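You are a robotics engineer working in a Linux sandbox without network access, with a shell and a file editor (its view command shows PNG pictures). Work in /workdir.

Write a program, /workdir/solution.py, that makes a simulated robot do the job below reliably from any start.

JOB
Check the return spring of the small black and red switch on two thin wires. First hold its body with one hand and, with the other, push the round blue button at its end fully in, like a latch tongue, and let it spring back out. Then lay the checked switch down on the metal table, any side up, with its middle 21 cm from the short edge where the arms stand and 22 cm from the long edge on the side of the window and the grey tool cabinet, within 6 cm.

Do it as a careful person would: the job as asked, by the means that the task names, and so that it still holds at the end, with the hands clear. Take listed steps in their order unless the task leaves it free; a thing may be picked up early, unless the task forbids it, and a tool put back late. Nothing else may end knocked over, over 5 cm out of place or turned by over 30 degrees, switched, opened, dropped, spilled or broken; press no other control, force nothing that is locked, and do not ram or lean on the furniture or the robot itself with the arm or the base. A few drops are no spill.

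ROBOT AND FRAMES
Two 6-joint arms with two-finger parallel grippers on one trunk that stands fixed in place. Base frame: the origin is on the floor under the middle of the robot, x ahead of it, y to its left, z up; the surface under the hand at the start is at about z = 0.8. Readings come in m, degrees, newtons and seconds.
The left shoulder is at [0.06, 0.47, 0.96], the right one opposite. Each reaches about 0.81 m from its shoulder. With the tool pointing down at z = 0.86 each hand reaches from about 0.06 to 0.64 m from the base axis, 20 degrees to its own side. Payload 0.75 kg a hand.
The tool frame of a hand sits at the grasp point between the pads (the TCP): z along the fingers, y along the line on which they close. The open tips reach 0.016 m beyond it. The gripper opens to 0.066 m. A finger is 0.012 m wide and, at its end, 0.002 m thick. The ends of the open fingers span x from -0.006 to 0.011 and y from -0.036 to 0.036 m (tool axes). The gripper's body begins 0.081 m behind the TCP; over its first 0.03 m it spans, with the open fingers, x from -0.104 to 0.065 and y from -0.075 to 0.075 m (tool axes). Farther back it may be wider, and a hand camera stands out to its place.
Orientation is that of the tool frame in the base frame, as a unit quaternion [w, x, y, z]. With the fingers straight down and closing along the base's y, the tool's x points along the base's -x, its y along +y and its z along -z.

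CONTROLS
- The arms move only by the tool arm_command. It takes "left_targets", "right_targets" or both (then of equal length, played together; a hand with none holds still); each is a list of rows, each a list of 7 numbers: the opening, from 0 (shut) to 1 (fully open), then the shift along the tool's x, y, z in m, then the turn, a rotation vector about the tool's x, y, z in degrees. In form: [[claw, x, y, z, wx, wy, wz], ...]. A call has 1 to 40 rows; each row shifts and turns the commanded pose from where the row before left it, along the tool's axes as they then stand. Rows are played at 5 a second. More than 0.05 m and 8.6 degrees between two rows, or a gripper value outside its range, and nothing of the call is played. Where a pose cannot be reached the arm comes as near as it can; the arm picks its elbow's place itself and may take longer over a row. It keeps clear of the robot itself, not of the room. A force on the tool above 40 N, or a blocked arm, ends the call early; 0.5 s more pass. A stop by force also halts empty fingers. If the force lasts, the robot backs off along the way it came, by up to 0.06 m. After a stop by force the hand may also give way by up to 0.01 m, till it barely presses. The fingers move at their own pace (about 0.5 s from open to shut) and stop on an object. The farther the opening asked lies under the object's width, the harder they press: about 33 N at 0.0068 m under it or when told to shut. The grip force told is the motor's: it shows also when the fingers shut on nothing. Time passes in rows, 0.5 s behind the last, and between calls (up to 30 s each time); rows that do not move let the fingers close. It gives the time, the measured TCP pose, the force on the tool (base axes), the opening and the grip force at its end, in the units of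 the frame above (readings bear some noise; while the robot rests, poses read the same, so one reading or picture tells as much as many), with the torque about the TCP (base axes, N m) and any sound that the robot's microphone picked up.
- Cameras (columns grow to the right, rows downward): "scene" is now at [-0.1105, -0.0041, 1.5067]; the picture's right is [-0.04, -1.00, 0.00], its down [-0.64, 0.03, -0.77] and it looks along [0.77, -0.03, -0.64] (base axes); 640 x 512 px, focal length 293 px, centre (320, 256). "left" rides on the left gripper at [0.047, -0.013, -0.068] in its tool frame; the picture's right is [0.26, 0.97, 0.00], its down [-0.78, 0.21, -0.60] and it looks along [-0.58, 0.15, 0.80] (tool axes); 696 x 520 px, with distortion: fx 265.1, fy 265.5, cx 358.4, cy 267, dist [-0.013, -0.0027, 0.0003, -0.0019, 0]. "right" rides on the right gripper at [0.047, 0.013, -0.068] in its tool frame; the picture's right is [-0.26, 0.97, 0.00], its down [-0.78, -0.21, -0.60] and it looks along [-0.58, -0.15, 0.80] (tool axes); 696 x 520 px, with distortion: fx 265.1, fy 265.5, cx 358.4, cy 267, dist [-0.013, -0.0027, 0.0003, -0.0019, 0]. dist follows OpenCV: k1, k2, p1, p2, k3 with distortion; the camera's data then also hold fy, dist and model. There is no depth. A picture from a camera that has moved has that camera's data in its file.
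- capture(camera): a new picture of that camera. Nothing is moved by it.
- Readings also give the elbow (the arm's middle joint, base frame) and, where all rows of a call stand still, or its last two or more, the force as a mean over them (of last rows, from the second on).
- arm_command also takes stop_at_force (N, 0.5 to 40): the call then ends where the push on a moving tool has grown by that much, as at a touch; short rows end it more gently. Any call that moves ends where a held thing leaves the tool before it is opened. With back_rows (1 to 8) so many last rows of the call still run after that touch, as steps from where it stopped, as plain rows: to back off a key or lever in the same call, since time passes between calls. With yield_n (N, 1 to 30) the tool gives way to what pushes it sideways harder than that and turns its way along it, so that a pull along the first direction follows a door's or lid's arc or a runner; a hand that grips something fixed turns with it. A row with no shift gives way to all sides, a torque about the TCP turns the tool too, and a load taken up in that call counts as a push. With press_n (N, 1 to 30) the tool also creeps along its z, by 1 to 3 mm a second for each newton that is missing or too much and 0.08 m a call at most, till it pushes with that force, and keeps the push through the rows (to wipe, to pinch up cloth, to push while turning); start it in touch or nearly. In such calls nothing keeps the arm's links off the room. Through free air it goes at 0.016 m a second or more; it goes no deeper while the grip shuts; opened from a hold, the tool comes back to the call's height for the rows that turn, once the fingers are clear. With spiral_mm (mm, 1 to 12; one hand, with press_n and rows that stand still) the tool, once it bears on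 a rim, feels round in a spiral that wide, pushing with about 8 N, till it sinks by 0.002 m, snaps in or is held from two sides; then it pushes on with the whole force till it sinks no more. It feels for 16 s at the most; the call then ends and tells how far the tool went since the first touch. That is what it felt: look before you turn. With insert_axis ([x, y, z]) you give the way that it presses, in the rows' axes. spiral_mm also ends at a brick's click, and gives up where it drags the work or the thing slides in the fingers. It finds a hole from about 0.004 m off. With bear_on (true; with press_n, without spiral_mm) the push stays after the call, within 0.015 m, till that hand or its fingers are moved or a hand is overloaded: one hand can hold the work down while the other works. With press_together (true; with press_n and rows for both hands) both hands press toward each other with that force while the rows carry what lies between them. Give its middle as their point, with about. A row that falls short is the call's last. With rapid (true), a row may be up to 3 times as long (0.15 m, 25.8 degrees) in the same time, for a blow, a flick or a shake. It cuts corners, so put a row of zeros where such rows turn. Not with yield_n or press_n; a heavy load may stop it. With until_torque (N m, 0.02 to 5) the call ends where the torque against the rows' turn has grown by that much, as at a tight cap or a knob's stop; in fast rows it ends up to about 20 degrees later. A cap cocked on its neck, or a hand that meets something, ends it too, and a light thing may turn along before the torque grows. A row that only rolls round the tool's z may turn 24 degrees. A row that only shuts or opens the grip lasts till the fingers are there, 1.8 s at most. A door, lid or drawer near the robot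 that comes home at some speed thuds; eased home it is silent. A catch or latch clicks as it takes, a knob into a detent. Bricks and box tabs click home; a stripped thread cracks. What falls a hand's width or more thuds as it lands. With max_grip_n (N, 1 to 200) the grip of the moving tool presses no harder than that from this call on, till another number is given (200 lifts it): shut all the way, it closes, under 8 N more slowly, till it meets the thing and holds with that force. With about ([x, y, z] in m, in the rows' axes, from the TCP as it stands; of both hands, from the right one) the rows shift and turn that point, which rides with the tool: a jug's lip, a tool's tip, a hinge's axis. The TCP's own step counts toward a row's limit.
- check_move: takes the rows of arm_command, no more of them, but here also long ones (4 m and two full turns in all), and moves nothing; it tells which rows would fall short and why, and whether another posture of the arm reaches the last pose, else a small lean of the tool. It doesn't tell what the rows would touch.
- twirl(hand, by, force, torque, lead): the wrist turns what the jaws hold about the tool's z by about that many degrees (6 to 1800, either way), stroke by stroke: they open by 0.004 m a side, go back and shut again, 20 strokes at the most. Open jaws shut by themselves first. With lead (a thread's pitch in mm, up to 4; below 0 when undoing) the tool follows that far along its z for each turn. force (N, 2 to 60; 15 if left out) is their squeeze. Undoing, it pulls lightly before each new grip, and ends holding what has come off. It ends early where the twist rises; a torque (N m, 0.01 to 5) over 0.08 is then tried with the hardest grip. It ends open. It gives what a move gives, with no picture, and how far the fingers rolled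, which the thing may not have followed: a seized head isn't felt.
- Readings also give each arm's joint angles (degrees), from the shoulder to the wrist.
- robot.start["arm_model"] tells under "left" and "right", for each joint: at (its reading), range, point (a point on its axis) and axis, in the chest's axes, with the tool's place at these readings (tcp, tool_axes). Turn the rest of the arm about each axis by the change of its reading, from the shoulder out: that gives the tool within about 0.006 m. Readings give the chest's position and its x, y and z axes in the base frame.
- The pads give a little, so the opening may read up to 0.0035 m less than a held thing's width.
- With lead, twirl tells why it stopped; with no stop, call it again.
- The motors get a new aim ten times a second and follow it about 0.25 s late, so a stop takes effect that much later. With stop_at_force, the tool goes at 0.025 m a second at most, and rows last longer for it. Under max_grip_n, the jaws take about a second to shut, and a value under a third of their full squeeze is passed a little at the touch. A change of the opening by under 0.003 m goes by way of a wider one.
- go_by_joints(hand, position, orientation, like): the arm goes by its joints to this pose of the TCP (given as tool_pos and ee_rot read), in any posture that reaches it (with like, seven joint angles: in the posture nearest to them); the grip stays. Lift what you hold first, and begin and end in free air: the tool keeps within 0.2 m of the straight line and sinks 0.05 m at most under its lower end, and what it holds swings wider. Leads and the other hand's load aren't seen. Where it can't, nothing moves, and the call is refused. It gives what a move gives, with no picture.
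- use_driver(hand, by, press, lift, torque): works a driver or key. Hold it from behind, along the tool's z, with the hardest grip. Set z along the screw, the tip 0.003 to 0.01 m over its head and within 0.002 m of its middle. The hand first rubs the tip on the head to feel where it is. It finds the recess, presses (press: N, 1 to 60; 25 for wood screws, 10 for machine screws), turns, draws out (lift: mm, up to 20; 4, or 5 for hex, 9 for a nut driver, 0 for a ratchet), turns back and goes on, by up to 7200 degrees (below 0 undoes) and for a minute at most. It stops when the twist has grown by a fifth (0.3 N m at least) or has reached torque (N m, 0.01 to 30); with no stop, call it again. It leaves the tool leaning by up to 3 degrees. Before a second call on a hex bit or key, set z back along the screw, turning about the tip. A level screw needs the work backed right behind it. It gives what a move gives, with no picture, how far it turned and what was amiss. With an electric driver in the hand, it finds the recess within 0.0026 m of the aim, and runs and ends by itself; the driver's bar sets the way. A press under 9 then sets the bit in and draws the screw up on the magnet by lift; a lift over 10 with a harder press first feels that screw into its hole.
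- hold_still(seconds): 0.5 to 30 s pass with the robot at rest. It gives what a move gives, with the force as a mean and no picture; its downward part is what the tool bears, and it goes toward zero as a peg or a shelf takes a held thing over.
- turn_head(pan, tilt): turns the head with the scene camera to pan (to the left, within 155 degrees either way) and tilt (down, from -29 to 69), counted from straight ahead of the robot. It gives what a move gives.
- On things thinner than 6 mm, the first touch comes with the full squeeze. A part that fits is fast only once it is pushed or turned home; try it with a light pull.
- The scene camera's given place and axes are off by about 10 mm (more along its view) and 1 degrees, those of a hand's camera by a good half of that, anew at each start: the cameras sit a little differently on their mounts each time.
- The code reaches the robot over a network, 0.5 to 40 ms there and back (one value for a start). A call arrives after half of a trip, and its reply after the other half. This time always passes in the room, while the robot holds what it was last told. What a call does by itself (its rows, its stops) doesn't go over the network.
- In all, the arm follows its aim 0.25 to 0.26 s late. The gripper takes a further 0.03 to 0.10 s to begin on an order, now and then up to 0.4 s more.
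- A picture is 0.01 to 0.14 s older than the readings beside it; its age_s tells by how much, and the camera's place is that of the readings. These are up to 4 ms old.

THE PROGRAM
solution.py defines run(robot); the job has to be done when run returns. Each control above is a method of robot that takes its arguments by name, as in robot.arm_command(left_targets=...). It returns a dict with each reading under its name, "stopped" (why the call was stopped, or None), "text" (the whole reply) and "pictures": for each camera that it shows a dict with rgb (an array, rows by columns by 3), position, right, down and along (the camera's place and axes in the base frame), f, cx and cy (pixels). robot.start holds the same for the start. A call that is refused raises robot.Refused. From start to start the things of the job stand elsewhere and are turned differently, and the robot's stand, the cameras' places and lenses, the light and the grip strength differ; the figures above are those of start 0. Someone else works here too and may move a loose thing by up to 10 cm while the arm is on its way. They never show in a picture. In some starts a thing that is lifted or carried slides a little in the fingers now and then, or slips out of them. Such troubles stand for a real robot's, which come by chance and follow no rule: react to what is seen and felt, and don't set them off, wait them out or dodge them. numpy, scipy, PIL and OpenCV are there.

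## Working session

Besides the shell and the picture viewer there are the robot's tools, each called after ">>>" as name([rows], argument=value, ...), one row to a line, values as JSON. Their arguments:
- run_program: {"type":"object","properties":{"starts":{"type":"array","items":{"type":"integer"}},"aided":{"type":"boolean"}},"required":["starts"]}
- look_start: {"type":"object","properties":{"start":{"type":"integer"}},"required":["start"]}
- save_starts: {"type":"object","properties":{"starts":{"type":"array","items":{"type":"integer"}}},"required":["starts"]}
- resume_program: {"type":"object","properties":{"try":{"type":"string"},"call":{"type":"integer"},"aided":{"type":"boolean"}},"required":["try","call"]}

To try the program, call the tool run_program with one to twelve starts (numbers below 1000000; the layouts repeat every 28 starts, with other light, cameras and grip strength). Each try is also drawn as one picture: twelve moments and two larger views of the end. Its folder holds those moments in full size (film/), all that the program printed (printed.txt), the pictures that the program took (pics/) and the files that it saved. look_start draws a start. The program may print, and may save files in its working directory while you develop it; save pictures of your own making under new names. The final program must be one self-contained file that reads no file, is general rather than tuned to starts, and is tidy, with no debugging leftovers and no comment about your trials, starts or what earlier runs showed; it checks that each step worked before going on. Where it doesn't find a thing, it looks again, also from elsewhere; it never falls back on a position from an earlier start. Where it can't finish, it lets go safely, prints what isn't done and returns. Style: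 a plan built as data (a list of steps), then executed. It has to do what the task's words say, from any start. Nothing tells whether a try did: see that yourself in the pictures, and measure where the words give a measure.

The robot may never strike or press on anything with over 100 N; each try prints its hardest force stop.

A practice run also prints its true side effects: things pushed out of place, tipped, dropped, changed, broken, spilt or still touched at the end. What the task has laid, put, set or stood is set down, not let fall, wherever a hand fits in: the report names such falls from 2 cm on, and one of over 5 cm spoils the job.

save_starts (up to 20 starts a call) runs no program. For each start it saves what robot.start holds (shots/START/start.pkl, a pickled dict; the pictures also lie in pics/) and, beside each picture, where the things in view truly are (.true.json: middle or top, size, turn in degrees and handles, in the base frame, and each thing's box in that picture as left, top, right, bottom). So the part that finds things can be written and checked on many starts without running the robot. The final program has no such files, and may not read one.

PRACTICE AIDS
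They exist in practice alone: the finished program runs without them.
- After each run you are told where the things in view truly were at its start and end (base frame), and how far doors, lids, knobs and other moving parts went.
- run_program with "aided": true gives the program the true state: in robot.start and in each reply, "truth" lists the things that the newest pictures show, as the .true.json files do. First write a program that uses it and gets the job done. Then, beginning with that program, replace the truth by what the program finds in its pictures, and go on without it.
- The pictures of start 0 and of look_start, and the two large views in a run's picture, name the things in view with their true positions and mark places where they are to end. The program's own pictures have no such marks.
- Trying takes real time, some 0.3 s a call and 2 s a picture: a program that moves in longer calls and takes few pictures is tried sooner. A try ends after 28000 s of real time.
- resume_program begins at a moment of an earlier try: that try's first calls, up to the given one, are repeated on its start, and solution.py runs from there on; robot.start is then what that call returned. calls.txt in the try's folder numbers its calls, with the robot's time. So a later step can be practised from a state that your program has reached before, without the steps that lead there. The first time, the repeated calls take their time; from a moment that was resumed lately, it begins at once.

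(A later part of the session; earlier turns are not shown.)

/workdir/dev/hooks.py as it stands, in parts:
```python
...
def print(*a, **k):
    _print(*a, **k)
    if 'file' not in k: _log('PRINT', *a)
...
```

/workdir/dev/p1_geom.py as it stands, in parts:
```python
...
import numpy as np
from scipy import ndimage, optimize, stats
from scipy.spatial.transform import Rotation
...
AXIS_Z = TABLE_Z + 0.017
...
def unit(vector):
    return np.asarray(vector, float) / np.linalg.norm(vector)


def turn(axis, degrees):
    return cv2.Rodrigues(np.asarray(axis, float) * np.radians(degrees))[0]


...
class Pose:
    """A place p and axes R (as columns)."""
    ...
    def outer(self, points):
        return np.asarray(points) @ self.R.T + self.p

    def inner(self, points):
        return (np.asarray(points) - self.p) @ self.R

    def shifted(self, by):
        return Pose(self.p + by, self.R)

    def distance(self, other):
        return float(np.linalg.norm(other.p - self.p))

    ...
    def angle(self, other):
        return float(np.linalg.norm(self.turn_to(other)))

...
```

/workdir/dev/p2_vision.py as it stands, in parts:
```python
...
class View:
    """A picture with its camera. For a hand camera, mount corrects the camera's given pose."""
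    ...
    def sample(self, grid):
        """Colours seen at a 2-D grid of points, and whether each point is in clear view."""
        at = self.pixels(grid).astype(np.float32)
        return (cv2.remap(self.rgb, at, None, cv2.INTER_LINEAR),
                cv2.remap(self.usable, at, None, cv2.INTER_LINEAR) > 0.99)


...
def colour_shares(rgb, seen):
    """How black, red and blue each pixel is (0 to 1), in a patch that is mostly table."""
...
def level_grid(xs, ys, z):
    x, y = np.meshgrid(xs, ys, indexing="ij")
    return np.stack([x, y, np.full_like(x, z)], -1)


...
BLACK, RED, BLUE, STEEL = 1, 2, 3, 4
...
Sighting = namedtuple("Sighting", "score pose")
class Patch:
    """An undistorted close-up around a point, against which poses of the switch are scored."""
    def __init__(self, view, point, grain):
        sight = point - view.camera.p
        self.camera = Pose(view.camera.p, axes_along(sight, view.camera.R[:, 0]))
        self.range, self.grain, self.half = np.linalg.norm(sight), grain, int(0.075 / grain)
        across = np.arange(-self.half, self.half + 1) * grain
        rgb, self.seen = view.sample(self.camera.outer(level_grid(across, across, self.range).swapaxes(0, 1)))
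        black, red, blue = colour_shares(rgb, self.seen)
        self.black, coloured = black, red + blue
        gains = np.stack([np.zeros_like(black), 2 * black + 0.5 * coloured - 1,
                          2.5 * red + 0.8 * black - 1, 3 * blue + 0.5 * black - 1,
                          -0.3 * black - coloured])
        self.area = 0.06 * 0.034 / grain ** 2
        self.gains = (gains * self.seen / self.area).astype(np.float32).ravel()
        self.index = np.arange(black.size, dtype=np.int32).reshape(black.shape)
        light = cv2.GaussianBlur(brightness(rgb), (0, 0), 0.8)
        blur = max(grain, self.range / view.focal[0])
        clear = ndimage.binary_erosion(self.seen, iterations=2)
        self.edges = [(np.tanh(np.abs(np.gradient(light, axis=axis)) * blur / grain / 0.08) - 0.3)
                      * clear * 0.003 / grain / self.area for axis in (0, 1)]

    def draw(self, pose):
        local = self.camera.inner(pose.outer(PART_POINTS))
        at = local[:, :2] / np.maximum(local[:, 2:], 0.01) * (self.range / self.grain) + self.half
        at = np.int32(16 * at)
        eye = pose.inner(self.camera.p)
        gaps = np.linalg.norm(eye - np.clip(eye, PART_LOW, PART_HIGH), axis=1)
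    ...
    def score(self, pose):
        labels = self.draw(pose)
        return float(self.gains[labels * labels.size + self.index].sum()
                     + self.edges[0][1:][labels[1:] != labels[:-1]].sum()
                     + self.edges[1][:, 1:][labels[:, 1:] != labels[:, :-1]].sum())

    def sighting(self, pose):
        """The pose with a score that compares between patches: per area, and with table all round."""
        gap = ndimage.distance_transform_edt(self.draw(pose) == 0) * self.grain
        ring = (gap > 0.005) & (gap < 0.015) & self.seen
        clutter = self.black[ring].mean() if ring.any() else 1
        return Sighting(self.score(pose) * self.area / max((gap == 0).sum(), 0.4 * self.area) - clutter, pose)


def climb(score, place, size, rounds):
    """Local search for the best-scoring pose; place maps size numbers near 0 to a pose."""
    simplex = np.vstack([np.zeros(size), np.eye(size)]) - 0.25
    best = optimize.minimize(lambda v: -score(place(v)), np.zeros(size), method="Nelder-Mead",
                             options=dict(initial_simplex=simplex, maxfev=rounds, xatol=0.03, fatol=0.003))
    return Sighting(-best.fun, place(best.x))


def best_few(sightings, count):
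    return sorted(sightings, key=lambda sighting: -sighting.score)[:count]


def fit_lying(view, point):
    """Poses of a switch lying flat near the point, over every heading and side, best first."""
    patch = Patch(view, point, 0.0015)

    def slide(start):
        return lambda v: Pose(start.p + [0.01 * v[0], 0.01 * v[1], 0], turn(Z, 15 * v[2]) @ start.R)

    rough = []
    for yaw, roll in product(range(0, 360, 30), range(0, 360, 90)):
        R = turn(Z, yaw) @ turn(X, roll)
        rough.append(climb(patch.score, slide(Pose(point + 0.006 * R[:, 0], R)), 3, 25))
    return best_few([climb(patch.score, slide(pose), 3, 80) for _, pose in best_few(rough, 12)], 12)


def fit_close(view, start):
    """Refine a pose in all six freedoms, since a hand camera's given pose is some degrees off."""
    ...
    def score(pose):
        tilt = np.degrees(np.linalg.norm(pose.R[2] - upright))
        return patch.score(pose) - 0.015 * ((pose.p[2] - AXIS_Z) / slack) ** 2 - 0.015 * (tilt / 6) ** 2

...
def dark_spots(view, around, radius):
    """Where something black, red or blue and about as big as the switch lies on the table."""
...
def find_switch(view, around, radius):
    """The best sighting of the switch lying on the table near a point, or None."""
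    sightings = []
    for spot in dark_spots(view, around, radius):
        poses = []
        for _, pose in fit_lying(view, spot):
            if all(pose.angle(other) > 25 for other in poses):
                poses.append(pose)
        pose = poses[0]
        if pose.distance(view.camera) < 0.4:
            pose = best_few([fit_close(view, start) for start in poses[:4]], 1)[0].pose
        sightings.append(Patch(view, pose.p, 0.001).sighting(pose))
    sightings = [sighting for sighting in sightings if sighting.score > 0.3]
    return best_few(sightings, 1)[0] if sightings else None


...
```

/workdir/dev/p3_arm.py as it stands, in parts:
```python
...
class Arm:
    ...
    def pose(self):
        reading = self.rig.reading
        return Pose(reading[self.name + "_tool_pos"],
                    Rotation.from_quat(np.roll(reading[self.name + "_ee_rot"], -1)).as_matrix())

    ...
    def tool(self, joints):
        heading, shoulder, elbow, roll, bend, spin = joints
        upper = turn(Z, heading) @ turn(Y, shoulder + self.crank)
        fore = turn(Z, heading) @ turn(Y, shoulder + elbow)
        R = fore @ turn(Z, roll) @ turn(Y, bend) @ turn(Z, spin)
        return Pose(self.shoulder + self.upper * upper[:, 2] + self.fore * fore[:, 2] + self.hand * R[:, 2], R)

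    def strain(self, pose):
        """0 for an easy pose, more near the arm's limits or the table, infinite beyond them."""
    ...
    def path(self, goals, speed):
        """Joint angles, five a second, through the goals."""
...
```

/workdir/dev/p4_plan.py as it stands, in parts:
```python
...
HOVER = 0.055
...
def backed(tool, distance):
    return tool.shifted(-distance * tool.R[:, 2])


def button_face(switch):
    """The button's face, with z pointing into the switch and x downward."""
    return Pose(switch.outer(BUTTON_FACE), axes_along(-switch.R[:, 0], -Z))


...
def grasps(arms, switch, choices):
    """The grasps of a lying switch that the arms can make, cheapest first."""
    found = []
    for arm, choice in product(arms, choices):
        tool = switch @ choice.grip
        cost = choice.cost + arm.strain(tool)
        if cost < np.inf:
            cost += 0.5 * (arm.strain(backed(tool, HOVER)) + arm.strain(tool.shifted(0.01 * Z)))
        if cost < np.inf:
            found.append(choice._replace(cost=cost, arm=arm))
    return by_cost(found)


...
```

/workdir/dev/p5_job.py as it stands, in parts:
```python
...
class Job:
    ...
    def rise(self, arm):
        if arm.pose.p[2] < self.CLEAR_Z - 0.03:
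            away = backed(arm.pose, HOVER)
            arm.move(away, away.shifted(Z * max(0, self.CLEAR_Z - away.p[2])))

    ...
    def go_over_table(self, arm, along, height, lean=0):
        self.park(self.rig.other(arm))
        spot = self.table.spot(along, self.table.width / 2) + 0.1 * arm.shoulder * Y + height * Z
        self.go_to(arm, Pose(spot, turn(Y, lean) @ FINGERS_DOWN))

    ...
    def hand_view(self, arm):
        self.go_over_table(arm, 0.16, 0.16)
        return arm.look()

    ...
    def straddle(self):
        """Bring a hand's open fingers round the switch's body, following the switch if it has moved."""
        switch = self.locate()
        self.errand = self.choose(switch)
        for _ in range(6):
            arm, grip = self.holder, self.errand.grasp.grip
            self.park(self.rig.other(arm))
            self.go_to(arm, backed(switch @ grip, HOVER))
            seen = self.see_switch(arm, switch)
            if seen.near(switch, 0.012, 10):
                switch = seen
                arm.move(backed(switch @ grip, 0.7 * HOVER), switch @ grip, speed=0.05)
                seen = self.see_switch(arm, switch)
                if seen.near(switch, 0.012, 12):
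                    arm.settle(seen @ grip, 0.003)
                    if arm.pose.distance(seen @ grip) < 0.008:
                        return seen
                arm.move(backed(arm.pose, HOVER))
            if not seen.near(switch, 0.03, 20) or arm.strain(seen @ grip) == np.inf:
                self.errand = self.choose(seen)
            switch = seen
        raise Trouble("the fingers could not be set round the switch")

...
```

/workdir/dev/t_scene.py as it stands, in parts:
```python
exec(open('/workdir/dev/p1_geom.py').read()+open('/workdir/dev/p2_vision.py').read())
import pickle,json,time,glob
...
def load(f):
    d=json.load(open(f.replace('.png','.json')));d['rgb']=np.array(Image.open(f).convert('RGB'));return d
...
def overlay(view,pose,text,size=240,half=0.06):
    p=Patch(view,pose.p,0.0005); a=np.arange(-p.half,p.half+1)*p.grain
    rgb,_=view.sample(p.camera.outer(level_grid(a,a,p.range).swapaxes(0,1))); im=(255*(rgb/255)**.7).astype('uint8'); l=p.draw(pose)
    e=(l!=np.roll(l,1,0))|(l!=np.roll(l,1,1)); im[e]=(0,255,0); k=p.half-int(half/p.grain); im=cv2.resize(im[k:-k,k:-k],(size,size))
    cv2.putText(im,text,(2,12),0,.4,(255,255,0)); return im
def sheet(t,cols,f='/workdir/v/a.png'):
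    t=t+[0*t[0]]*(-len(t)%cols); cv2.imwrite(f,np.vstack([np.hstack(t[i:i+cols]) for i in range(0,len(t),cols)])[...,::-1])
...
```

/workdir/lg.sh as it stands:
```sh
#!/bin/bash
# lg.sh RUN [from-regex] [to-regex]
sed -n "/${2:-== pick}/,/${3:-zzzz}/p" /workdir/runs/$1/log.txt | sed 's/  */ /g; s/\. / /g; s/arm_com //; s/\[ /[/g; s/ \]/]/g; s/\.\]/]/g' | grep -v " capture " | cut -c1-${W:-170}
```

```bash
cd /workdir && grep -E "find_(table|mount|head)" runs/006_start*/log.txt | sed 's/  */ /g' | cut -c10-; ./lg.sh 006_start0 | grep -v " err " | head -50; ./lg.sh 006_start1 check_spring set_down | grep -v " err " | head -64
```

```text
start0/log.txt: # find_table [307. 403. 800.] yaw 0 pitch 0 roll 0 w 0.711 (0.1s)
start0/log.txt: # find_mount [-2.8 -0.5 2.4] [ 0.2 0.6 -0.3] (0.2s)
start0/log.txt: # find_head_error [-1.7 -0.3 0. ] (0.0s)
start0/log.txt: # find_mount [ 2.1 -0.2 -2.1] [ 0.2 -0.6 -0. ] (0.1s)
start0/log.txt: # find_head_error [-1.7 -0.2 0. ] (0.0s)
start0/log.txt: # find_table [280. 397. 800.] yaw 0 pitch 0 roll 0 w 0.693 (0.0s)
start1/log.txt: # find_table [277.6 202.9 800. ] yaw -0 pitch 0 roll 0 w 0.735 (0.1s)
start1/log.txt: # find_mount [-0.5 2.4 7.5] [-0.9 0.1 0.3] (0.2s)
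start1/log.txt: # find_head_error [-0.1 -0.1 0. ] (0.0s)
start1/log.txt: # find_mount [-8.3 -8.2 -1.7] [0.5 0. 0.4] (0.1s)
start1/log.txt: # find_head_error [-0.9 -0.7 0. ] (0.0s)
start1/log.txt: # find_table [268. 208. 800.] yaw 0 pitch 0 roll 0 w 0.729 (0.0s)
start2/log.txt: # find_table [313. 346. 800.] yaw 0 pitch 0 roll 0 w 0.720 (0.1s)
start2/log.txt: # find_mount [ 5.1 -2.1 1.2] [-0.1 0.3 -0.6] (0.2s)
start2/log.txt: # find_head_error [-1.9 -0.6 0. ] (0.0s)
start2/log.txt: # find_mount [-2.9 8.6 -3.1] [ 0.1 0.1 -0. ] (0.1s)
start2/log.txt: # find_head_error [-1.7 -0.4 0. ] (0.0s)
start2/log.txt: # find_table [283. 346. 800.] yaw 0 pitch 0 roll 0 w 0.702 (0.0s)
== pick
 # find_switch 0.42 [572.9 -45.1 817] yaw 176 pitch 0 roll 0 (0.3s)
 # check_errand None (0.0s)
 # fetch_errand right flip1 lean -40 roll 0 skew -0 cost 0.5 d 0.578 j7 70>22 rest [460 97 817] yaw -135 pitch 0 roll 0 (0.8s)
 22 28.7 go_by_j right n0 [519.6 -45.7 948.5] F[-16 -21 -3] o65.9 T[577, -53, 817] 180 0 B-0.0
 23 30.2 right n5 [532.3 -45.4 857.2] F[3 6 5] o65.9 T[577, -53, 817] 180 0 B-0.0
 # find_switch None (0.9s)
PRINT Could not hold the switch's body: the switch is not where it was seen.
== let_go
 25 32.0 left n2 [300.6 497.9 1044.5] F[7 0 0] o65.9 T[577, -53, 817] 180 0 B-0.0
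 26 32.9 right n2 [532.2 -45.9 855.8] F[1 2 4] o65.9 T[577, -53, 817] 180 0 B-0.0
 27 35.0 right n7 [498.9 -41.8 956.9] F[-2 -4 -9] o65.9 T[577, -53, 817] 180 0 B-0.0
 28 37.0 go_by_j right n0 [303.6 -498.2 1045.6] F[13 -0 5] o65.9 T[577, -53, 817] 180 0 B-0.0
== pick
 29 38.1 turn_he T[577, -53, 817] 180 0 B-0.0
 30 39.1 hold_st T[577, -53, 817] 180 0 B-0.0
 # find_switch 0.43 [564.8 -41.4 817] yaw 175 pitch 0 roll 0 (0.3s)
 # check_errand None (0.0s)
 # fetch_errand right flip1 lean -40 roll 0 skew -0 cost 0.5 d 0.578 j7 72>22 rest [460 97 817] yaw -135 pitch 0 roll 0 (0.8s)
 32 42.2 go_by_j right n0 [511.7 -41.3 948.4] F[-16 -23 -2] o65.9 T[577, -53, 817] 180 0 B-0.0
 33 43.8 right n5 [526.9 -38.9 866.1] F[0 2 5] o65.9 T[577, -53, 817] 180 0 B-0.0
 # find_switch None (0.6s)
PRINT Could not hold the switch's body: the switch is not where it was seen.
== let_go
 35 45.4 left n2 [300.3 497.9 1044.8] F[4 -0 0] o65.9 T[577, -53, 817] 180 0 B-0.0
 36 46.3 right n2 [527 -39.3 865.1] F[-2 1 4] o65.9 T[577, -53, 817] 180 0 B-0.0
 37 48.2 right n7 [493.1 -36.1 959.9] F[-2 -4 -9] o65.9 T[577, -53, 817] 180 0 B-0.0
 38 50.1 go_by_j right n0 [303.8 -498.6 1045.5] F[13 -0 4] o65.9 T[577, -53, 817] 180 0 B-0.0
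== pick
 39 51.4 turn_he T[577, -53, 817] 180 0 B-0.0
 40 52.4 hold_st T[577, -53, 817] 180 0 B-0.0
 # find_switch 0.44 [573.7 -47.2 817] yaw 177 pitch 0 roll 0 (0.3s)
 # check_errand None (0.0s)
 # fetch_errand right flip1 lean -40 roll 0 skew -0 cost 0.5 d 0.576 j7 70>22 rest [460 97 817] yaw -135 pitch 0 roll 0 (0.8s)
 42 55.5 go_by_j right n0 [520.3 -48.5 948.8] F[-16 -22 -2] o65.9 T[577, -53, 817] 180 0 B-0.0
 43 57.0 right n5 [535.3 -45.7 869.4] F[3 5 6] o65.9 T[577, -53, 817] 180 0 B-0.0
 # find_switch None (1.3s)
PRINT Could not hold the switch's body: the switch is not where it was seen.
== let_go
 45 59.3 left n2 [300.1 497.8 1045.2] F[4 1 -0] o65.9 T[577, -53, 817] 180 0 B-0.0
 46 60.2 right n2 [535.3 -46.3 868.2] F[-1 -1 5] o65.9 T[577, -53, 817] 180 0 B-0.0
 47 62.2 right n7 [499.2 -44.9 958.9] F[-2 -4 -9] o65.9 T[577, -53, 817] 180 0 B-0.0
 48 64.1 go_by_j right n0 [304.4 -498 1045.5] F[13 -1 4] o65.9 T[577, -53, 817] 180 0 B-0.0
== pick
 49 66.2 go_by_j left n0 [439.8 100.4 990.5] F[-23 22 -11] o65.9 T[577, -53, 817] 180 0 B-0.0
 50 67.1 left n2 [440.1 98 975.9] F[23 -23 6] o65.9 T[577, -53, 817] 180 0 B-0.0
 # find_switch None (0.5s)
 52 69.6 go_by_j left n0 [302.4 497 1045.1] F[13 -1 7] o65.9 T[577, -53, 817] 180 0 B-0.0
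 53 74.7 right n23 [415.2 -29.2 978.9] F[0 -1 1] o65.9 T[577, -53, 817] 180 0 B-0.0
 54 75.8 right n3 [417.3 -25.8 961.9] F[-8 -11 -2] o65.9 T[577, -53, 817] 180 0 B-0.0
```

```bash
cd /workdir && cat > dev/t_rec.py <<'E'
import sys; sys.path.insert(0,'/workdir/dev')
from t_scene import *
def un(x):
    if isinstance(x,tuple) and x and isinstance(x[0],str):
        if x[0]=='pose': return Pose(x[1],x[2])
        if x[0]=='sight': return Sighting(x[1],Pose(x[2],x[3]))
        if x[0]=='view':
            v=View.__new__(View); v.n=x[1]; v.rgb=cv2.imdecode(x[2],1).astype(np.float32); v.camera=Pose(x[3],x[4]); v.focal,v.centre,v.dist=x[5:8]; v.usable=cv2.imdecode(x[8],0).astype(np.float32); return v
    return x
def recs(run,name):
    return [([un(x) for x in a],un(r),T) for n,a,r,T in pickle.load(open(f'/workdir/runs/{run}/rec.pkl','rb')) if n==name]
def small(v,k=.5,text=''):
    im=cv2.resize((255*(v.rgb/255)**.8).astype('uint8'),(int(696*k),int(520*k)),interpolation=cv2.INTER_AREA); cv2.putText(im,text,(2,14),0,.5,(255,255,0)); return im
E
python3 - <<'E'
import sys; sys.path.insert(0,'/workdir/dev')
from t_rec import *
R=[r for r in recs('006_start0','find_switch') if r[0][0].rgb.shape[1]==696]
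for a,r,T in R: print(a[0].n, r and (round(r.score,2),1000*r.pose.p,round(r.pose.yaw)))
sheet([small(a[0],.6,str(a[0].n)) for a,r,T in [R[0],R[3],R[4],R[6]]],2)
E
```

```text
24 None
34 None
44 None
51 None
55 (np.float64(0.57), array([590.2, -38.8, 819.3]), 179)
58 None
68 (np.float64(0.32), array([650.6, -65.4, 794.3]), 6)
72 (np.float64(0.42), array([575. , -48.2, 815.3]), 179)
76 (np.float64(0.32), array([650.8, -65.6, 793.9]), 4)
80 (np.float64(0.46), array([577.6, -47.4, 813.5]), 178)
84 (np.float64(0.34), array([649.3, -65.8, 795.3]), 5)
88 (np.float64(0.47), array([579.7, -46.6, 812.2]), 176)
96 (np.float64(0.33), array([576.8, -49.5, 811.3]), 179)
98 (np.float64(0.44), array([ 767.2, -159.3,  826.8]), -104)
109 (np.float64(0.31), array([649. , -68.4, 794.3]), 2)
113 (np.float64(0.45), array([577.8, -47.5, 813.3]), 178)
117 (np.float64(0.32), array([652.9, -66.9, 792.4]), 4)
121 (np.float64(0.43), array([577.5, -47.4, 814.7]), 178)
125 (np.float64(0.33), array([648.7, -66.4, 794.4]), 3)
129 (np.float64(0.42), array([573.9, -49.1, 816.2]), 179)
137 None
147 (np.float64(0.35), array([645.7, -66.1, 795.3]), 3)
151 (np.float64(0.48), array([578. , -47. , 812.9]), 177)
155 (np.float64(0.39), array([576.9, -49.2, 811.8]), 179)
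157 (np.float64(0.47), array([ 751.9, -139.4,  828.7]), 61)
165 None
169 (np.float64(0.57), array([581. , -45.5, 802.4]), 177)
172 (np.float64(0.36), array([654.8, -65.2, 794.3]), 7)
176 (np.float64(0.44), array([575.5, -48.1, 815.1]), 178)
180 (np.float64(0.34), array([653.6, -65.7, 793.4]), 5)
184 (np.float64(0.42), array([577.4, -47.6, 815.4]), 178)
188 (np.float64(0.32), array([645. , -64.2, 796.5]), 6)
192 (np.float64(0.52), array([575.3, -48.8, 815. ]), 180)
```

View /workdir/v/a.png

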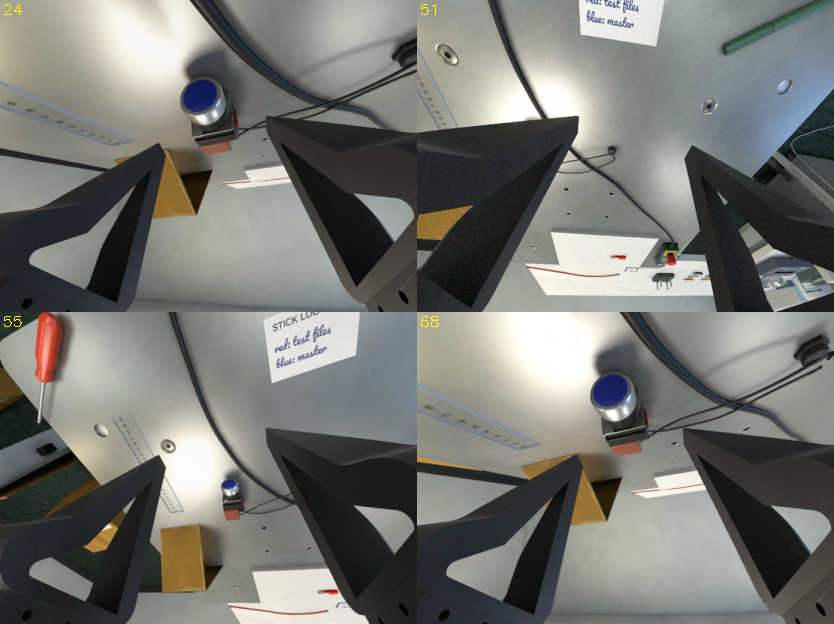

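```bash
cd /workdir && cat >> dev/t_rec.py <<'E'
def shares(view,pose,size=240,half=0.06):
    p=Patch(view,pose.p,0.0005); a=np.arange(-p.half,p.half+1)*p.grain
    rgb,seen=view.sample(p.camera.outer(level_grid(a,a,p.range).swapaxes(0,1))); k,r,b=colour_shares(rgb,seen)
    im=(255*np.stack([1-k-b,1-k-r-b,1-k-r],-1).clip(0,1)).astype('uint8'); im[~seen]=(120,120,0); l=p.draw(pose)
    im[(l!=np.roll(l,1,0))|(l!=np.roll(l,1,1))]=(0,255,0); k=p.half-int(half/p.grain); return cv2.resize(im[k:-k,k:-k],(size,size))
E
python3 - <<'E'
import sys; sys.path.insert(0,'/workdir/dev')
from t_rec import *
R={r[0][0].n:r for r in recs('006_start0','find_switch')}
t=[];u=[]
for n in (24,68,72,55):
    a,r,T=R[n]; v=a[0]; c=np.array(T['panel push button']['centre'])
    print(n,[1000*(s-c) for s in dark_spots(*a)])
    P=[]
    for _,p in fit_lying(v,c):
        if all(p.angle(o)>25 for o in P): P.append(p)
    b=best_few([fit_close(v,s) for s in P[:4]],1)[0]; pt=Patch(v,b.pose.p,.001); s=pt.sighting(b.pose)
    ar=(pt.draw(b.pose)>0).sum()/pt.area
    print('  ',round(b.score,2),round(s.score,2),'area',round(ar,2),'norm',round(pt.score(b.pose)/max(ar,.4),2),1000*(b.pose.p-c),b.pose.yaw)
    t.append(overlay(v,b.pose,str(n)));u.append(shares(v,b.pose))
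sheet(t+u,4)
E
```

```text
24 [array([ 49.9, -10.1,   0. ]), array([-46.1,   9.9,   0. ])]
   1.02 0.47 area 1.44 norm 0.6 [207.4 -96.5   8.7] 63.72753690599035
68 [array([38. , -6.6,  0. ]), array([-46. ,   9.4,   0. ]), array([-24. , 135.4,   0. ])]
   0.25 0.32 area 0.98 norm 0.43 [ 73.4 -13.5 -22.7] 3.311550937886214
72 [array([31.6,  5.6,  0. ])]
   0.67 0.44 area 1.56 norm 0.46 [-1.2  5.1 -2.6] 178.1251225626934
55 [array([44., 10.,  0.]), array([-26.,  24.,   0.]), array([106., -62.,   0.])]
   0.85 0.56 area 1.28 norm 0.64 [10.4 14.8  4.7] 179.22047117489734
```

View /workdir/v/a.png

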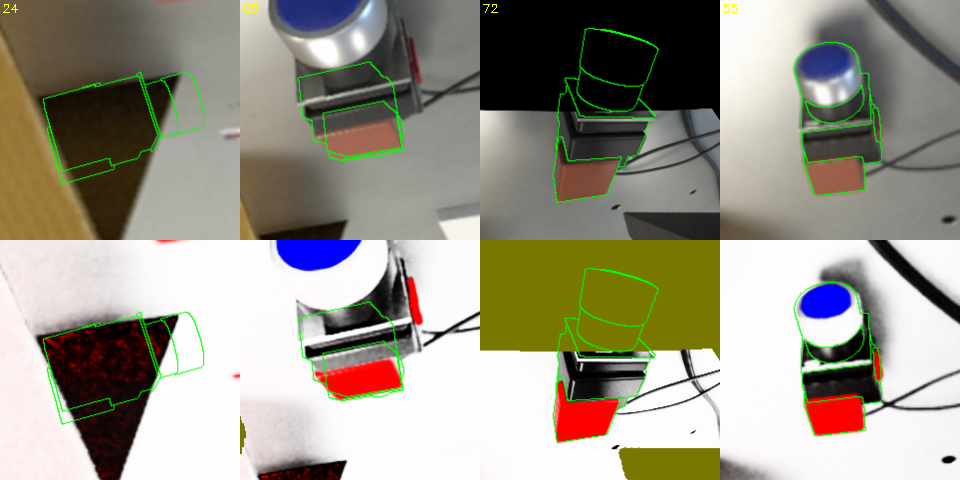

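```bash
cd /workdir && cat > dev/ed.py <<'E'
def sub(f,a,b,n=1):
    f='/workdir/dev/'+{1:'p1_geom',2:'p2_vision',3:'p3_arm',4:'p4_plan',5:'p5_job'}.get(f,f)+'.py'
    s=open(f).read(); assert s.count(a)>=1,(f,a); open(f,'w').write(s.replace(a,b) if n==0 else s.replace(a,b,n))
E
python3 - <<'E'
import sys; sys.path.insert(0,'/workdir/dev')
from ed import sub
sub(2,'''        self.black, coloured = black, red + blue
''','''        self.black, self.red, self.blue, coloured = black, red, blue, red + blue
''')
sub(2,'''        """The pose with a score that compares between patches: per area, and with table all round."""
        gap = ndimage.distance_transform_edt(self.draw(pose) == 0) * self.grain
        ring = (gap > 0.005) & (gap < 0.015) & self.seen
        clutter = self.black[ring].mean() if ring.any() else 1
        return Sighting(self.score(pose) * self.area / max((gap == 0).sum(), 0.4 * self.area) - clutter, pose)
''','''        """The pose with a score that compares between patches: per area, with some colour, and table all round."""
        labels = self.draw(pose)
        gap = ndimage.distance_transform_edt(labels == 0) * self.grain
        ring = (gap > 0.005) & (gap < 0.015) & self.seen
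        clutter = self.black[ring].mean() if ring.any() else 1
        labels *= self.seen
        area = max(np.isin(labels, (BLACK, RED, BLUE)).sum(), 0.6 * self.area)
        coloured = (self.red[labels == RED].sum() + self.blue[labels == BLUE].sum()) / area
        return Sighting(self.score(pose) * self.area / area + min(3 * coloured, 0.3) - clutter, pose)
''')
sub(2,'''    """Poses of a switch lying flat near the point, over every heading and side, best first."""''',
'''    """Poses of a switch lying flat with its middle or an end at the point, of any heading and side, best first."""''')
sub(2,'''        rough.append(climb(patch.score, slide(Pose(point + 0.006 * R[:, 0], R)), 3, 25))
    return best_few([climb(patch.score, slide(pose), 3, 80) for _, pose in best_few(rough, 12)], 12)
''','''        start = max((Pose(point + along * R[:, 0], R) for along in (-0.04, -0.015, 0.006, 0.03)), key=patch.score)
        rough.append(climb(patch.score, slide(start), 3, 25))
    fine = [climb(patch.score, slide(pose), 3, 80) for _, pose in best_few(rough, 12)]
    return [pose for _, pose in best_few(fine, 12) if np.linalg.norm(pose.p - point) < 0.07]
''')
sub(2,"for _, pose in fit_lying(view, spot):","for pose in fit_lying(view, spot):")
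sub(2,'''        pose = poses[0]
        if pose.distance(view.camera) < 0.4:
            pose = best_few([fit_close(view, start) for start in poses[:4]], 1)[0].pose
        sightings.append(Patch(view, pose.p, 0.001).sighting(pose))
    sightings = [sighting for sighting in sightings if sighting.score > 0.3]
''','''        if np.linalg.norm(spot - view.camera.p) < 0.3:
            poses = [pose for _, pose in best_few([fit_close(view, start) for start in poses[:4]], 1)]
        sightings += [Patch(view, pose.p, 0.001).sighting(pose) for pose in poses[:1]]
    globals().get("DBG", []).append(sightings)
    sightings = [sighting for sighting in sightings if sighting.score > 0.5]
''')
sub(4,'''def button_face(switch):''','''def hovering(tool, distance=HOVER):
    """The tool drawn off a grasp, halfway between straight up and straight back."""
    return tool.shifted(distance * unit(Z - tool.R[:, 2]))


def button_face(switch):''')
sub(4,"arm.strain(backed(tool, HOVER))","arm.strain(hovering(tool))")
sub(5,"backed(arm.pose, HOVER)","hovering(arm.pose)",0)
sub(5,"backed(switch @ grip, HOVER)","hovering(switch @ grip)")
sub(5,"backed(switch @ grip, 0.7 * HOVER)","hovering(switch @ grip, 0.7 * HOVER)")
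sub(5,"self.go_over_table(arm, 0.16, 0.16)","self.go_over_table(arm, 0.14, 0.24, -20)")
E
cat > dev/t_fs.py <<'E'
# re-run find_switch on recorded views; print true/false scores
import sys; sys.path.insert(0,'/workdir/dev')
import t_scene; from t_rec import *
from multiprocessing import Pool
def one(job):
    run,a,T=job; t_scene.DBG=[]; t0=time.time(); r=find_switch(*a); t=T.get('panel push button')
    if not t: return None
    good=lambda s: np.linalg.norm(s.pose.p-t['centre'])<(.03 if a[0].rgb.shape[1]==696 else .06) and abs((s.pose.yaw-t['yaw']+180)%360-180)<20
    S=t_scene.DBG[0]; g=max([s.score for s in S if good(s)],default=0); b=max([s.score for s in S if not good(s)],default=0)
    return run,a[0].n,'H' if a[0].rgb.shape[1]==696 else 'S',g,b,time.time()-t0
if __name__=='__main__':
    J=[(run,a,T) for pat in sys.argv[1:] for run in sorted(x.split('/')[-2] for x in glob.glob(f'/workdir/runs/{pat}/rec.pkl')) for a,r,T in recs(run,'find_switch')]
    def f(i): return one(J[i])
    cv2.setNumThreads(1); O=[o for o in map(f,range(len(J))) if o]; last=None
    for run,n,k,g,b,dt in O:
        if run!=last: print('\n'+run,end=': '); last=run
        print(f"{k}{n} {g:.2f}"+(f"/{b:.2f}" if b>0.2 else '')+('!!' if g<max(b,.5) else ''),end='  ')
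    print('\nmax time',max(o[-1] for o in O))
E
python3 dev/t_fs.py '006*' '005*'; python3 dev/t_scene.py | sed 's/array//g; s/  */ /g' | cut -c1-110; nproc
```

```text
006_start0: S21 1.02  H24 0.22!!  S31 1.08  H34 0.35/0.60!!  S41 1.08  H44 0.42/0.66!!  H51 0.00!!  H55 1.40  H58 0.50/0.58!!  S65 1.05  H68 0.38/0.61!!  H72 1.14  H76 0.86/0.64  H80 1.33  H84 0.80/0.65  H88 1.28  S93 1.05  H96 1.02  H98 0.00!!  S106 1.08  H109 0.00/0.62!!  H113 1.14  H117 0.42/0.64!!  H121 1.19  H125 0.87/0.64  H129 1.39  S134 1.12  H137 0.86  S144 1.07  H147 0.77/0.66  H151 1.15  H155 1.05  H157 0.00!!  H165 0.00!!  H169 1.00  H172 0.90/0.66  H176 1.33  H180 0.44/0.65!!  H184 1.13  H188 0.52/0.64!!  H192 1.51  
006_start1: S21 1.33  H24 1.44  H26 1.28/0.35  S93 1.41  H96 1.35  H98 1.26  S143 1.29  
006_start2: S21 1.32  H24 1.55  H26 1.56  S57 1.39  
005_start11: S21 1.25  H24 1.70  H26 1.70  S69 1.20  
max time 1.4877939224243164
0 (([40., 3., 0.]), 0.0, 0.714) (0.7, ([108.8, -26.3, 0. ]), 106) 1.1 [True, True]
1 (([13., 2., 0.]), 0.0, 0.741) (1.4, ([30.3, -7.5, 0. ]), 1) 1.0 [False, True]
2 (([43.2, -4.6, 0. ]), -0.5, 0.72) (1.43, ([53.7, -6.9, -1. ]), 0) 1.1 [False, True]
3 (([-2., 19., 0.]), 0.0, 0.711) (0.55, ([-2.1, 17.5, 0. ]), 45) 1.0 [False, False]
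4 (([-20., 21., 0.]), 0.0, 0.705) (1.03, ([-36.5, 28.8, 0. ]), -8) 1.1 [True, False]
5 (([ -2., -11., 0.]), 0.0, 0.702) (1.16, ([-7.5, -9.3, 0. ]), 0) 1.1 [False, False]
6 (([22.7, 2.4, 0. ]), 0.9, 0.701) (1.14, ([21.5, 10.7, -2. ]), 3) 1.1 [False, True]
7 (([ 7.4, -2.7, 0. ]), -0.9, 0.69) (0.58, ([-5.6, 1.8, -1. ]), -2) 1.1 [False, True]
8 (([ 7.5, -9.1, 0. ]), 0.7, 0.699) (1.17, ([-1.2, 4.2, -1. ]), 15) 1.1 [False, False]
9 (([ 2.3, -2.5, 0. ]), 0.6, 0.715) (1.22, ([-1. , -5.8, 0. ]), -5) 1.1 [False, True]
10 (([-9.6, -8.7, 0. ]), -0.6, 0.696) (1.17, ([-23.7, -7.4, 0. ]), -1) 1.1 [False, False]
11 (([-2., 6., 0.]), 0.0, 0.708) (1.24, ([-9.8, 10.6, 0. ]), -10) 1.1 [False, True]
12 (([-7.4, -7.4, 0. ]), 1.7, 0.698) (1.22, ([-8.8, 2.6, 0. ]), 0) 1.1 [False, True]
13 (([ 4., -1., 0.]), 0.0, 0.708) (1.12, ([ 1.5, -2.1, 0. ]), 2) 1.0 [True, False]
14 (([-11.2, 10. , 0. ]), 0.8, 0.7) (1.24, ([-19.6, 9.6, 0. ]), 2) 1.1 [False, False]
15 (([ 1., -5., 0.]), 0.0, 0.699) (1.02, ([3.4, 0.1, 0. ]), 4) 0.8 [False, True]
16 (([-8., -5., 0.]), 0.0, 0.693) (0.81, ([-14.3, 2.1, -1. ]), 0) 1.0 [True, True]
17 (([ 22., -14., 0.]), 0.0, 0.708) (0.81, ([ 26.8, -15.3, 0. ]), -3) 1.1 [True, False]
(([37., 3., 0.]), 0.0, 0.711)
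002_start0/pics/031_scene.png (1.25, ([38.2, 1.2, 0. ]), 0) 0.3
002_start0/pics/033_right.png (1.41, ([ 0.9, 6.6, -6.3]), -2) 0.8
002_start0/pics/035_right.png (1.11, ([ 1. , 4.1, -6. ]), -1) 0.5
(([37., 3., 0.]), 0.0, 0.711)
002_start0/pics/039_scene.png None 0.6
002_start0/pics/041_left.png (1.12, ([13.9, 1.5, 5.3]), 0) 0.9
(([-5., 6., 0.]), 0.0, 0.708)
003_start11/pics/004_scene.png (1.19, ([-9.5, 7.8, 0. ]), -4) 0.3
003_start11/pics/007_left.png (0.85, ([ 22.6, 37.8, -20.3]), -18) 0.5
003_start11/pics/012_left.png (1.64, ([-2.7, 2.2, 3.6]), 3) 0.4
003_start11/pics/017_left.png (1.61, ([2.5, 7.5, 1.3]), 2) 0.4
003_start11/pics/021_left.png (1.16, ([-0.3, 8.8, -0. ]), 1) 0.5
(([-8., -5., 0.]), 0.0, 0.693)
003_start16/pics/004_scene.png (0.78, ([-16.5, 3.3, -1. ]), -9) 0.3
003_start16/pics/008_right.png (1.23, ([-2.6, -6.2, 2. ]), 0) 0.5
003_start16/pics/013_right.png (1.04, ([ 3.7, -15. , -5.2]), -2) 0.9
(([ 22., -20., 0.]), 0.0, 0.705)
003_start17/pics/004_scene.png (0.96, ([ 16.9, -15.9, 0. ]), 7) 0.3
2
```

```bash
cd /workdir && grep -n "== " runs/006_start1/log.txt | head -8; W=190 ./lg.sh 006_start1 "== carry" set_down | grep -v " err " | head -50; grep -h "button_depth\|push_home" runs/006_start[12]/log.txt | sed 's/ *# button_depth//; s/(0.0s)//' | tr '\n' ' '
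```

```text
32:== pick
55:== carry
69:== aim
84:== push_home
104:== aim
115:== push_home
136:== aim
151:== push_home
== carry
 33 45.5 right n26 [487.2 -72.3 861.6] F[16 8 -9] o35.3 T[483, -66, 854] 91 21
 34 47.8 go_by_j left n0 [484.6 55.6 951.1] F[-14 10 4] o0.0 T[484, -67, 854] 91 21
 35 49.1 left n4 [489.8 32.3 891] F[-15 10 5] o0.0 T[484, -67, 854] 91 21
 # find_button [491.8 -27.4 870.2] moved [-4.6 4.4 -1] turned [-3.4 -0.9 -0] true [1.1 -7 2.8] [0.2 -2.7] (0.0s)
 # button_depth 7.4 (0.0s)
 37 50.3 left n3 [487.7 13.8 887] F[14 -7 -4] o0.0 T[484, -67, 855] 91 21 B-0.0
 # find_button [491 -26.3 870.1] moved [0.5 -0.7 -1] turned [0.3 -0.6 0] true [0.7 -6.2 3.9] [0.9 -2.5] (0.0s)
 # button_depth 17.0 (0.0s)
== aim
 39 51.2 left n2 [488.1 5.2 887.3] F[-14 10 5] o0.0 T[484, -67, 855] 91 21 B-0.0
 40 52.1 left n2 [487.6 6.1 885] F[7 -4 -5] o0.0 T[484, -67, 855] 91 21 B-0.0
 41 53.1 left n2 [489.4 5.9 886.1] F[-5 4 -4] o0.0 T[484, -67, 855] 91 21 B-0.0
 # find_button [490.9 -26.9 870.3] moved [-0.4 -0.2 0.5] turned [0.1 -0.3 0] true [0.2 -6 3.1] [1.1 -2.4] (0.0s)
 # button_depth 16.6 (0.0s)
 43 54.0 left n2 [489.2 -2.6 882.7] F[-14 12 6] o0.0 T[484, -67, 855] 91 21 B-0.0
 # find_button [490.7 -26.8 870.2] moved [0.1 -0.2 -0] turned [0 -0 -0] true [0.1 -5.9 3.1] [1.2 -2.4] (0.0s)
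 # button_depth 20.5 (0.0s)
== push_home
 45 55.4 left n4 [490.9 -12.5 880.4] F[-16 13 6] o0.0 | [488.4 -74.3 863.6] F[10 5 -8] o35.1 T[485, -68, 856] 91 21 B-0.0
 46 56.5 left n3 [493.7 -16.1 880.1] F[-17 15 6] o0.0 | [490.9 -77.1 863.4] F[9 1 -6] o35.1 T[487, -71, 856] 90 21 B0.001
 47 57.6 left n3 [495.6 -19.5 878.8] F[-16 17 8] o0.0 | [492.2 -79 863.1] F[11 1 -7] o35.1 heard: click T[489, -73, 855] 90 21 B0.0027
 48 58.7 left n3 [496.7 -22.6 878.1] F[-16 19 8] o0.0 | [493.8 -81 862.8] F[10 -2 -7] o35.1 T[490, -75, 855] 90 21 B0.004
 49 59.8 left n3 [499.5 -25.7 877.2] F[-17 20 8] o0.0 | [496.3 -83.9 862.4] F[10 -3 -7] o35.1 T[493, -78, 854] 90 20 B0.004
 50 61.9 left n8 [488.2 13.9 882.4] F[17 -12 -9] o0.0 | [488.6 -74.5 863.7] F[6 4 -7] o35.1 T[485, -69, 856] 91 20 B-0.0
 # find_button [491.9 -27.9 870.4] moved [-0.5 1.1 1] turned [0 -0 -0] true [0.3 -6.1 3.1] [0.6 -2.4] (0.0s)
 # button_depth 23.3 (0.0s)
 # find_button [491.9 -27.8 870.6] moved [-0.1 0 -0.1] turned [0.2 -0.9 0] true [0.5 -6.1 3.2] [1.5 -2.1] (0.0s)
 # button_depth 23.6 (0.0s)
 53 63.0 left n2 [489.1 13.3 888.2] F[-5 1 -5] o0.0 | [488.6 -74.4 864] F[6 3 -6] o35.1 T[485, -68, 856] 91 20 B-0.0
 # find_button [492 -27.5 870.9] moved [-0.2 0.2 -0.4] turned [-0.4 -0.1 0] true [0.7 -6.2 3.5] [1.6 -2.5] (0.0s)
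 # button_depth 12.7 (0.0s)
== aim
 55 64.0 left n2 [488.9 4.8 885.2] F[-15 11 6] o0.0 T[485, -68, 856] 91 20 B-0.0
 # find_button [491.7 -27.3 870.7] moved [0.2 -0.3 -0.2] turned [-0.1 -0.1 0] true [0.4 -5.9 3.7] [1.7 -2.6] (0.0s)
 # button_depth 16.5 (0.0s)
 57 65.0 left n2 [490.6 -3.3 882.5] F[-14 12 5] o0.0 T[485, -68, 856] 91 20 B-0.0
 # find_button [491.3 -27.1 870.9] moved [-0.2 -0.4 -0.3] turned [-0 -0 0] true [-0.3 -5.5 3.7] [1.7 -2.6] (0.0s)
 # button_depth 22.8 (0.0s)
== push_home
 59 66.4 left n4 [491.3 -12.2 880.4] F[-16 14 6] o0.0 | [489.1 -74.7 864.7] F[6 2 -6] o35.1 T[485, -69, 857] 91 20 B-0.0
 60 67.5 left n3 [493.4 -15.8 880.5] F[-15 15 8] o0.0 | [491.1 -77 864.9] F[6 0 -6] o35.1 T[487, -71, 857] 90 20 B0.001
 61 68.6 left n3 [495.2 -18.7 879.8] F[-16 16 6] o0.0 | [492.3 -78.7 864.8] F[7 -1 -6] o35.1 T[489, -73, 857] 90 20 B0.0023
 62 69.7 left n3 [497 -22.1 878.9] F[-16 18 8] o0.0 | [494.3 -81.1 864.7] F[7 -2 -6] o35.1 heard: click T[491, -75, 857] 90 20 B0.0038
 63 70.8 left n3 [499.5 -25.4 878.1] F[-17 20 9] o0.0 | [496.6 -83.9 864] F[7 -5 -6] o35.1 T[493, -78, 856] 90 20 B0.004
 64 71.9 left n3 [501.8 -28.2 877.3] F[-17 22 10] o0.0 | [498.6 -87.1 863.5] F[8 -7 -7] o35.1 T[495, -81, 855] 89 20 B0.004
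 65 74.0 left n8 [489.6 14.3 885.4] F[16 -12 -9] o0.0 | [488.4 -74.4 865.1] F[4 1 -5] o35.1 T[485, -69, 857] 91 20 B-0.0
 # find_button [492 -27.7 871.5] moved [-0.7 0.7 0.4] turned [-0 -0 0] true [0.4 -6.2 3.3] [1.2 -2] (0.0s)
 # button_depth 20.0 (0.0s)
 # find_button [492 -27.6 871.6] moved [-0 -0 -0.1] turned [-0.6 -1.2 -0] true [0.5 -6.2 3.3] [2.4 -2.6] (0.0s)
 7.4   17.0   16.6   20.5  == push_home  23.3   23.6   12.7   16.5   22.8  == push_home  20.0   22.0   18.9   18.6   24.0  == push_home  21.3   -0.5   8.0   19.6   22.5  == push_home  12.7   13.0   10.1   20.5   25.9  == push_home  11.5   -0.2   15.1   19.2   28.0  == push_home  13.2  
```

```bash
cd /workdir && python3 - <<'E'
import sys; sys.path.insert(0,'/workdir/dev')
from ed import sub
sub(1,"from scipy import ndimage","from scipy import fft, ndimage")
sub(2,'''                      * clear * 0.003 / grain / self.area for axis in (0, 1)]

''','''                      * clear * 0.003 / grain / self.area for axis in (0, 1)]
        self.spectra = self.spectrum([*self.gains.reshape(gains.shape)[1:], *self.edges])

    def spectrum(self, layers):
        return fft.rfft2(np.float32(layers), [2 * fft.next_fast_len(int(1.25 * self.half))] * 2)

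''')
sub(2,'''    def sighting(self, pose):''','''    def best_slide(self, pose):
        """The pose slid over the table to where its picture matches best, of all shifts at once."""
        labels = self.draw(pose)
        layers = ([labels == colour for colour in (BLACK, RED, BLUE, STEEL)]
                  + [labels != np.roll(labels, 1, axis) for axis in (0, 1)])
        scores = fft.irfft2((self.spectra * self.spectrum(layers).conj()).sum(0))
        shifts = np.arange(-self.half // 2, self.half // 2 + 1)
        local = self.camera.inner(pose.p)
        rays = (local / local[2] + level_grid(shifts, shifts, 0) * self.grain / self.range) @ self.camera.R.T
        places = self.camera.p + rays * (AXIS_Z - self.camera.p[2]) / np.minimum(rays[..., 2:], -0.01)
        within = np.linalg.norm(places - self.camera.outer(self.range * Z), axis=2) < 0.07
        best = np.where(within, scores[np.ix_(shifts, shifts)].T, -np.inf).argmax()
        return Pose(places.reshape(-1, 3)[best], pose.R)

    def sighting(self, pose):''')
sub(2,'''        R = turn(Z, yaw) @ turn(X, roll)
        start = max((Pose(point + along * R[:, 0], R) for along in (-0.04, -0.015, 0.006, 0.03)), key=patch.score)
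        rough.append(climb(patch.score, slide(start), 3, 25))
    fine = [climb(patch.score, slide(pose), 3, 80) for _, pose in best_few(rough, 12)]
    return [pose for _, pose in best_few(fine, 12) if np.linalg.norm(pose.p - point) < 0.07]
''','''        pose = patch.best_slide(patch.best_slide(Pose(point, turn(Z, yaw) @ turn(X, roll))))
        rough.append(Sighting(patch.score(pose), pose))
    fine = [climb(patch.score, slide(pose), 3, 60) for _, pose in best_few(rough, 16)]
    return [pose for _, pose in best_few(fine, 16) if np.linalg.norm(pose.p - point) < 0.08]
''')
sub(2,"product(range(0, 360, 30), range(0, 360, 90))","product(range(0, 360, 15), range(0, 360, 90))")
sub(2,"[0.01 * v[0], 0.01 * v[1], 0], turn(Z, 15 * v[2])","[0.005 * v[0], 0.005 * v[1], 0], turn(Z, 10 * v[2])")
sub(2,"with its middle or an end at the point, of any heading and side, best first","near the point, over every heading and side, best first")
E
python3 dev/t_fs.py '006*' '005*'; python3 dev/t_scene.py | sed 's/array//g; s/  */ /g; s/^\([0-9]*\) (([^)]*)[^)]*)/\1/; s/\[[TF].*//' | grep -v '^((' | cut -c1-110
```

```text
006_start0: S21 1.06  H24 0.00!!  S31 1.08  H34 0.00/0.66!!  S41 1.11  H44 0.86/0.73  H51 0.00!!  H55 1.40  H58 0.29/0.65!!  S65 1.05  H68 0.52/0.62!!  H72 1.16  H76 0.83  H80 1.33  H84 0.00/0.65!!  H88 1.25  S93 1.05  H96 0.94  H98 0.00!!  S106 1.10  H109 0.00/0.63!!  H113 1.25  H117 0.91/0.65  H121 1.18  H125 0.53/0.66!!  H129 1.33  S134 1.13  H137 0.87  S144 1.05  H147 0.00/0.66!!  H151 1.33  H155 1.15  H157 0.00/0.39!!  H165 0.00!!  H169 1.00  H172 0.87/0.68  H176 1.37  H180 0.82/0.67  H184 1.15  H188 0.81/0.63  H192 1.51  
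006_start1: S21 1.33  H24 1.44  H26 1.28/0.43  S93 1.37  H96 1.35  H98 1.26  S143 1.28  
006_start2: S21 1.32  H24 1.54  H26 1.56  S57 1.38  
005_start11: S21 1.23  H24 1.69  H26 1.67  S69 1.20  
max time 1.5119009017944336
0 (0.7, ([109.1, -26.2, 0. ]), 107) 1.0 
1 (1.4, ([30.4, -9. , 0. ]), 0) 1.0 
2 (1.43, ([53.4, -6.9, -1. ]), 0) 1.0 
3 (0.55, ([-1.9, 18.2, 0. ]), 42) 1.0 
4 (1.03, ([-35.8, 29.6, 0. ]), -11) 1.0 
5 (1.16, ([ -7.1, -10.6, 0. ]), 0) 1.0 
6 (1.16, ([21.5, 10. , -2. ]), 1) 1.0 
7 (0.59, ([-5.8, 1.9, -1. ]), 0) 1.1 
8 (1.17, ([-1.2, 3.6, -1. ]), 14) 1.1 
9 (1.24, ([-1.6, -6.3, 0. ]), -4) 1.1 
10 (1.16, ([-23. , -7.1, 0. ]), 0) 1.1 
11 (1.23, ([-6.4, 8.8, 0. ]), -2) 1.0 
12 (1.22, ([-8.8, 2.5, 0. ]), 0) 1.0 
13 (1.13, ([ 1.8, -2. , 0. ]), 1) 1.0 
14 (1.24, ([-19.5, 9.6, 0. ]), 2) 1.1 
15 (1.03, ([3.3, 0.2, 0. ]), 6) 0.8 
16 (0.81, ([-14.4, 2.5, -1. ]), -3) 1.1 
17 (0.8, ([ 26.2, -15. , 0. ]), -3) 1.0 
002_start0/pics/031_scene.png (1.25, ([37.5, 0.8, 0. ]), 0) 0.3
002_start0/pics/033_right.png (1.41, ([ 2.8, 6.8, -8. ]), -2) 1.0
002_start0/pics/035_right.png (1.12, ([ 1.3, 4. , -6.1]), -1) 0.5
002_start0/pics/039_scene.png None 0.6
002_start0/pics/041_left.png (1.12, ([14.2, -0.6, 4.6]), -1) 1.0
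003_start11/pics/004_scene.png (1.2, ([-10.9, 10.2, 0. ]), -9) 0.3
003_start11/pics/007_left.png (1.12, ([-1.8, 16.6, -3.7]), 3) 0.5
003_start11/pics/012_left.png (1.64, ([-2.6, 2.1, 3.6]), 2) 0.5
003_start11/pics/017_left.png (1.62, ([2.2, 7.9, 0.8]), 2) 0.5
003_start11/pics/021_left.png (1.15, ([-0.3, 8.9, -0.3]), 1) 0.5
003_start16/pics/004_scene.png (0.76, ([-16.3, 3.7, -1. ]), -8) 0.3
003_start16/pics/008_right.png (1.37, ([-1.4, -1.2, -0.9]), 0) 0.5
003_start16/pics/013_right.png (1.01, ([ 2.5, -14.4, -4.4]), 0) 1.0
003_start17/pics/004_scene.png (0.96, ([ 17. , -15.7, 0. ]), 6) 0.3
```

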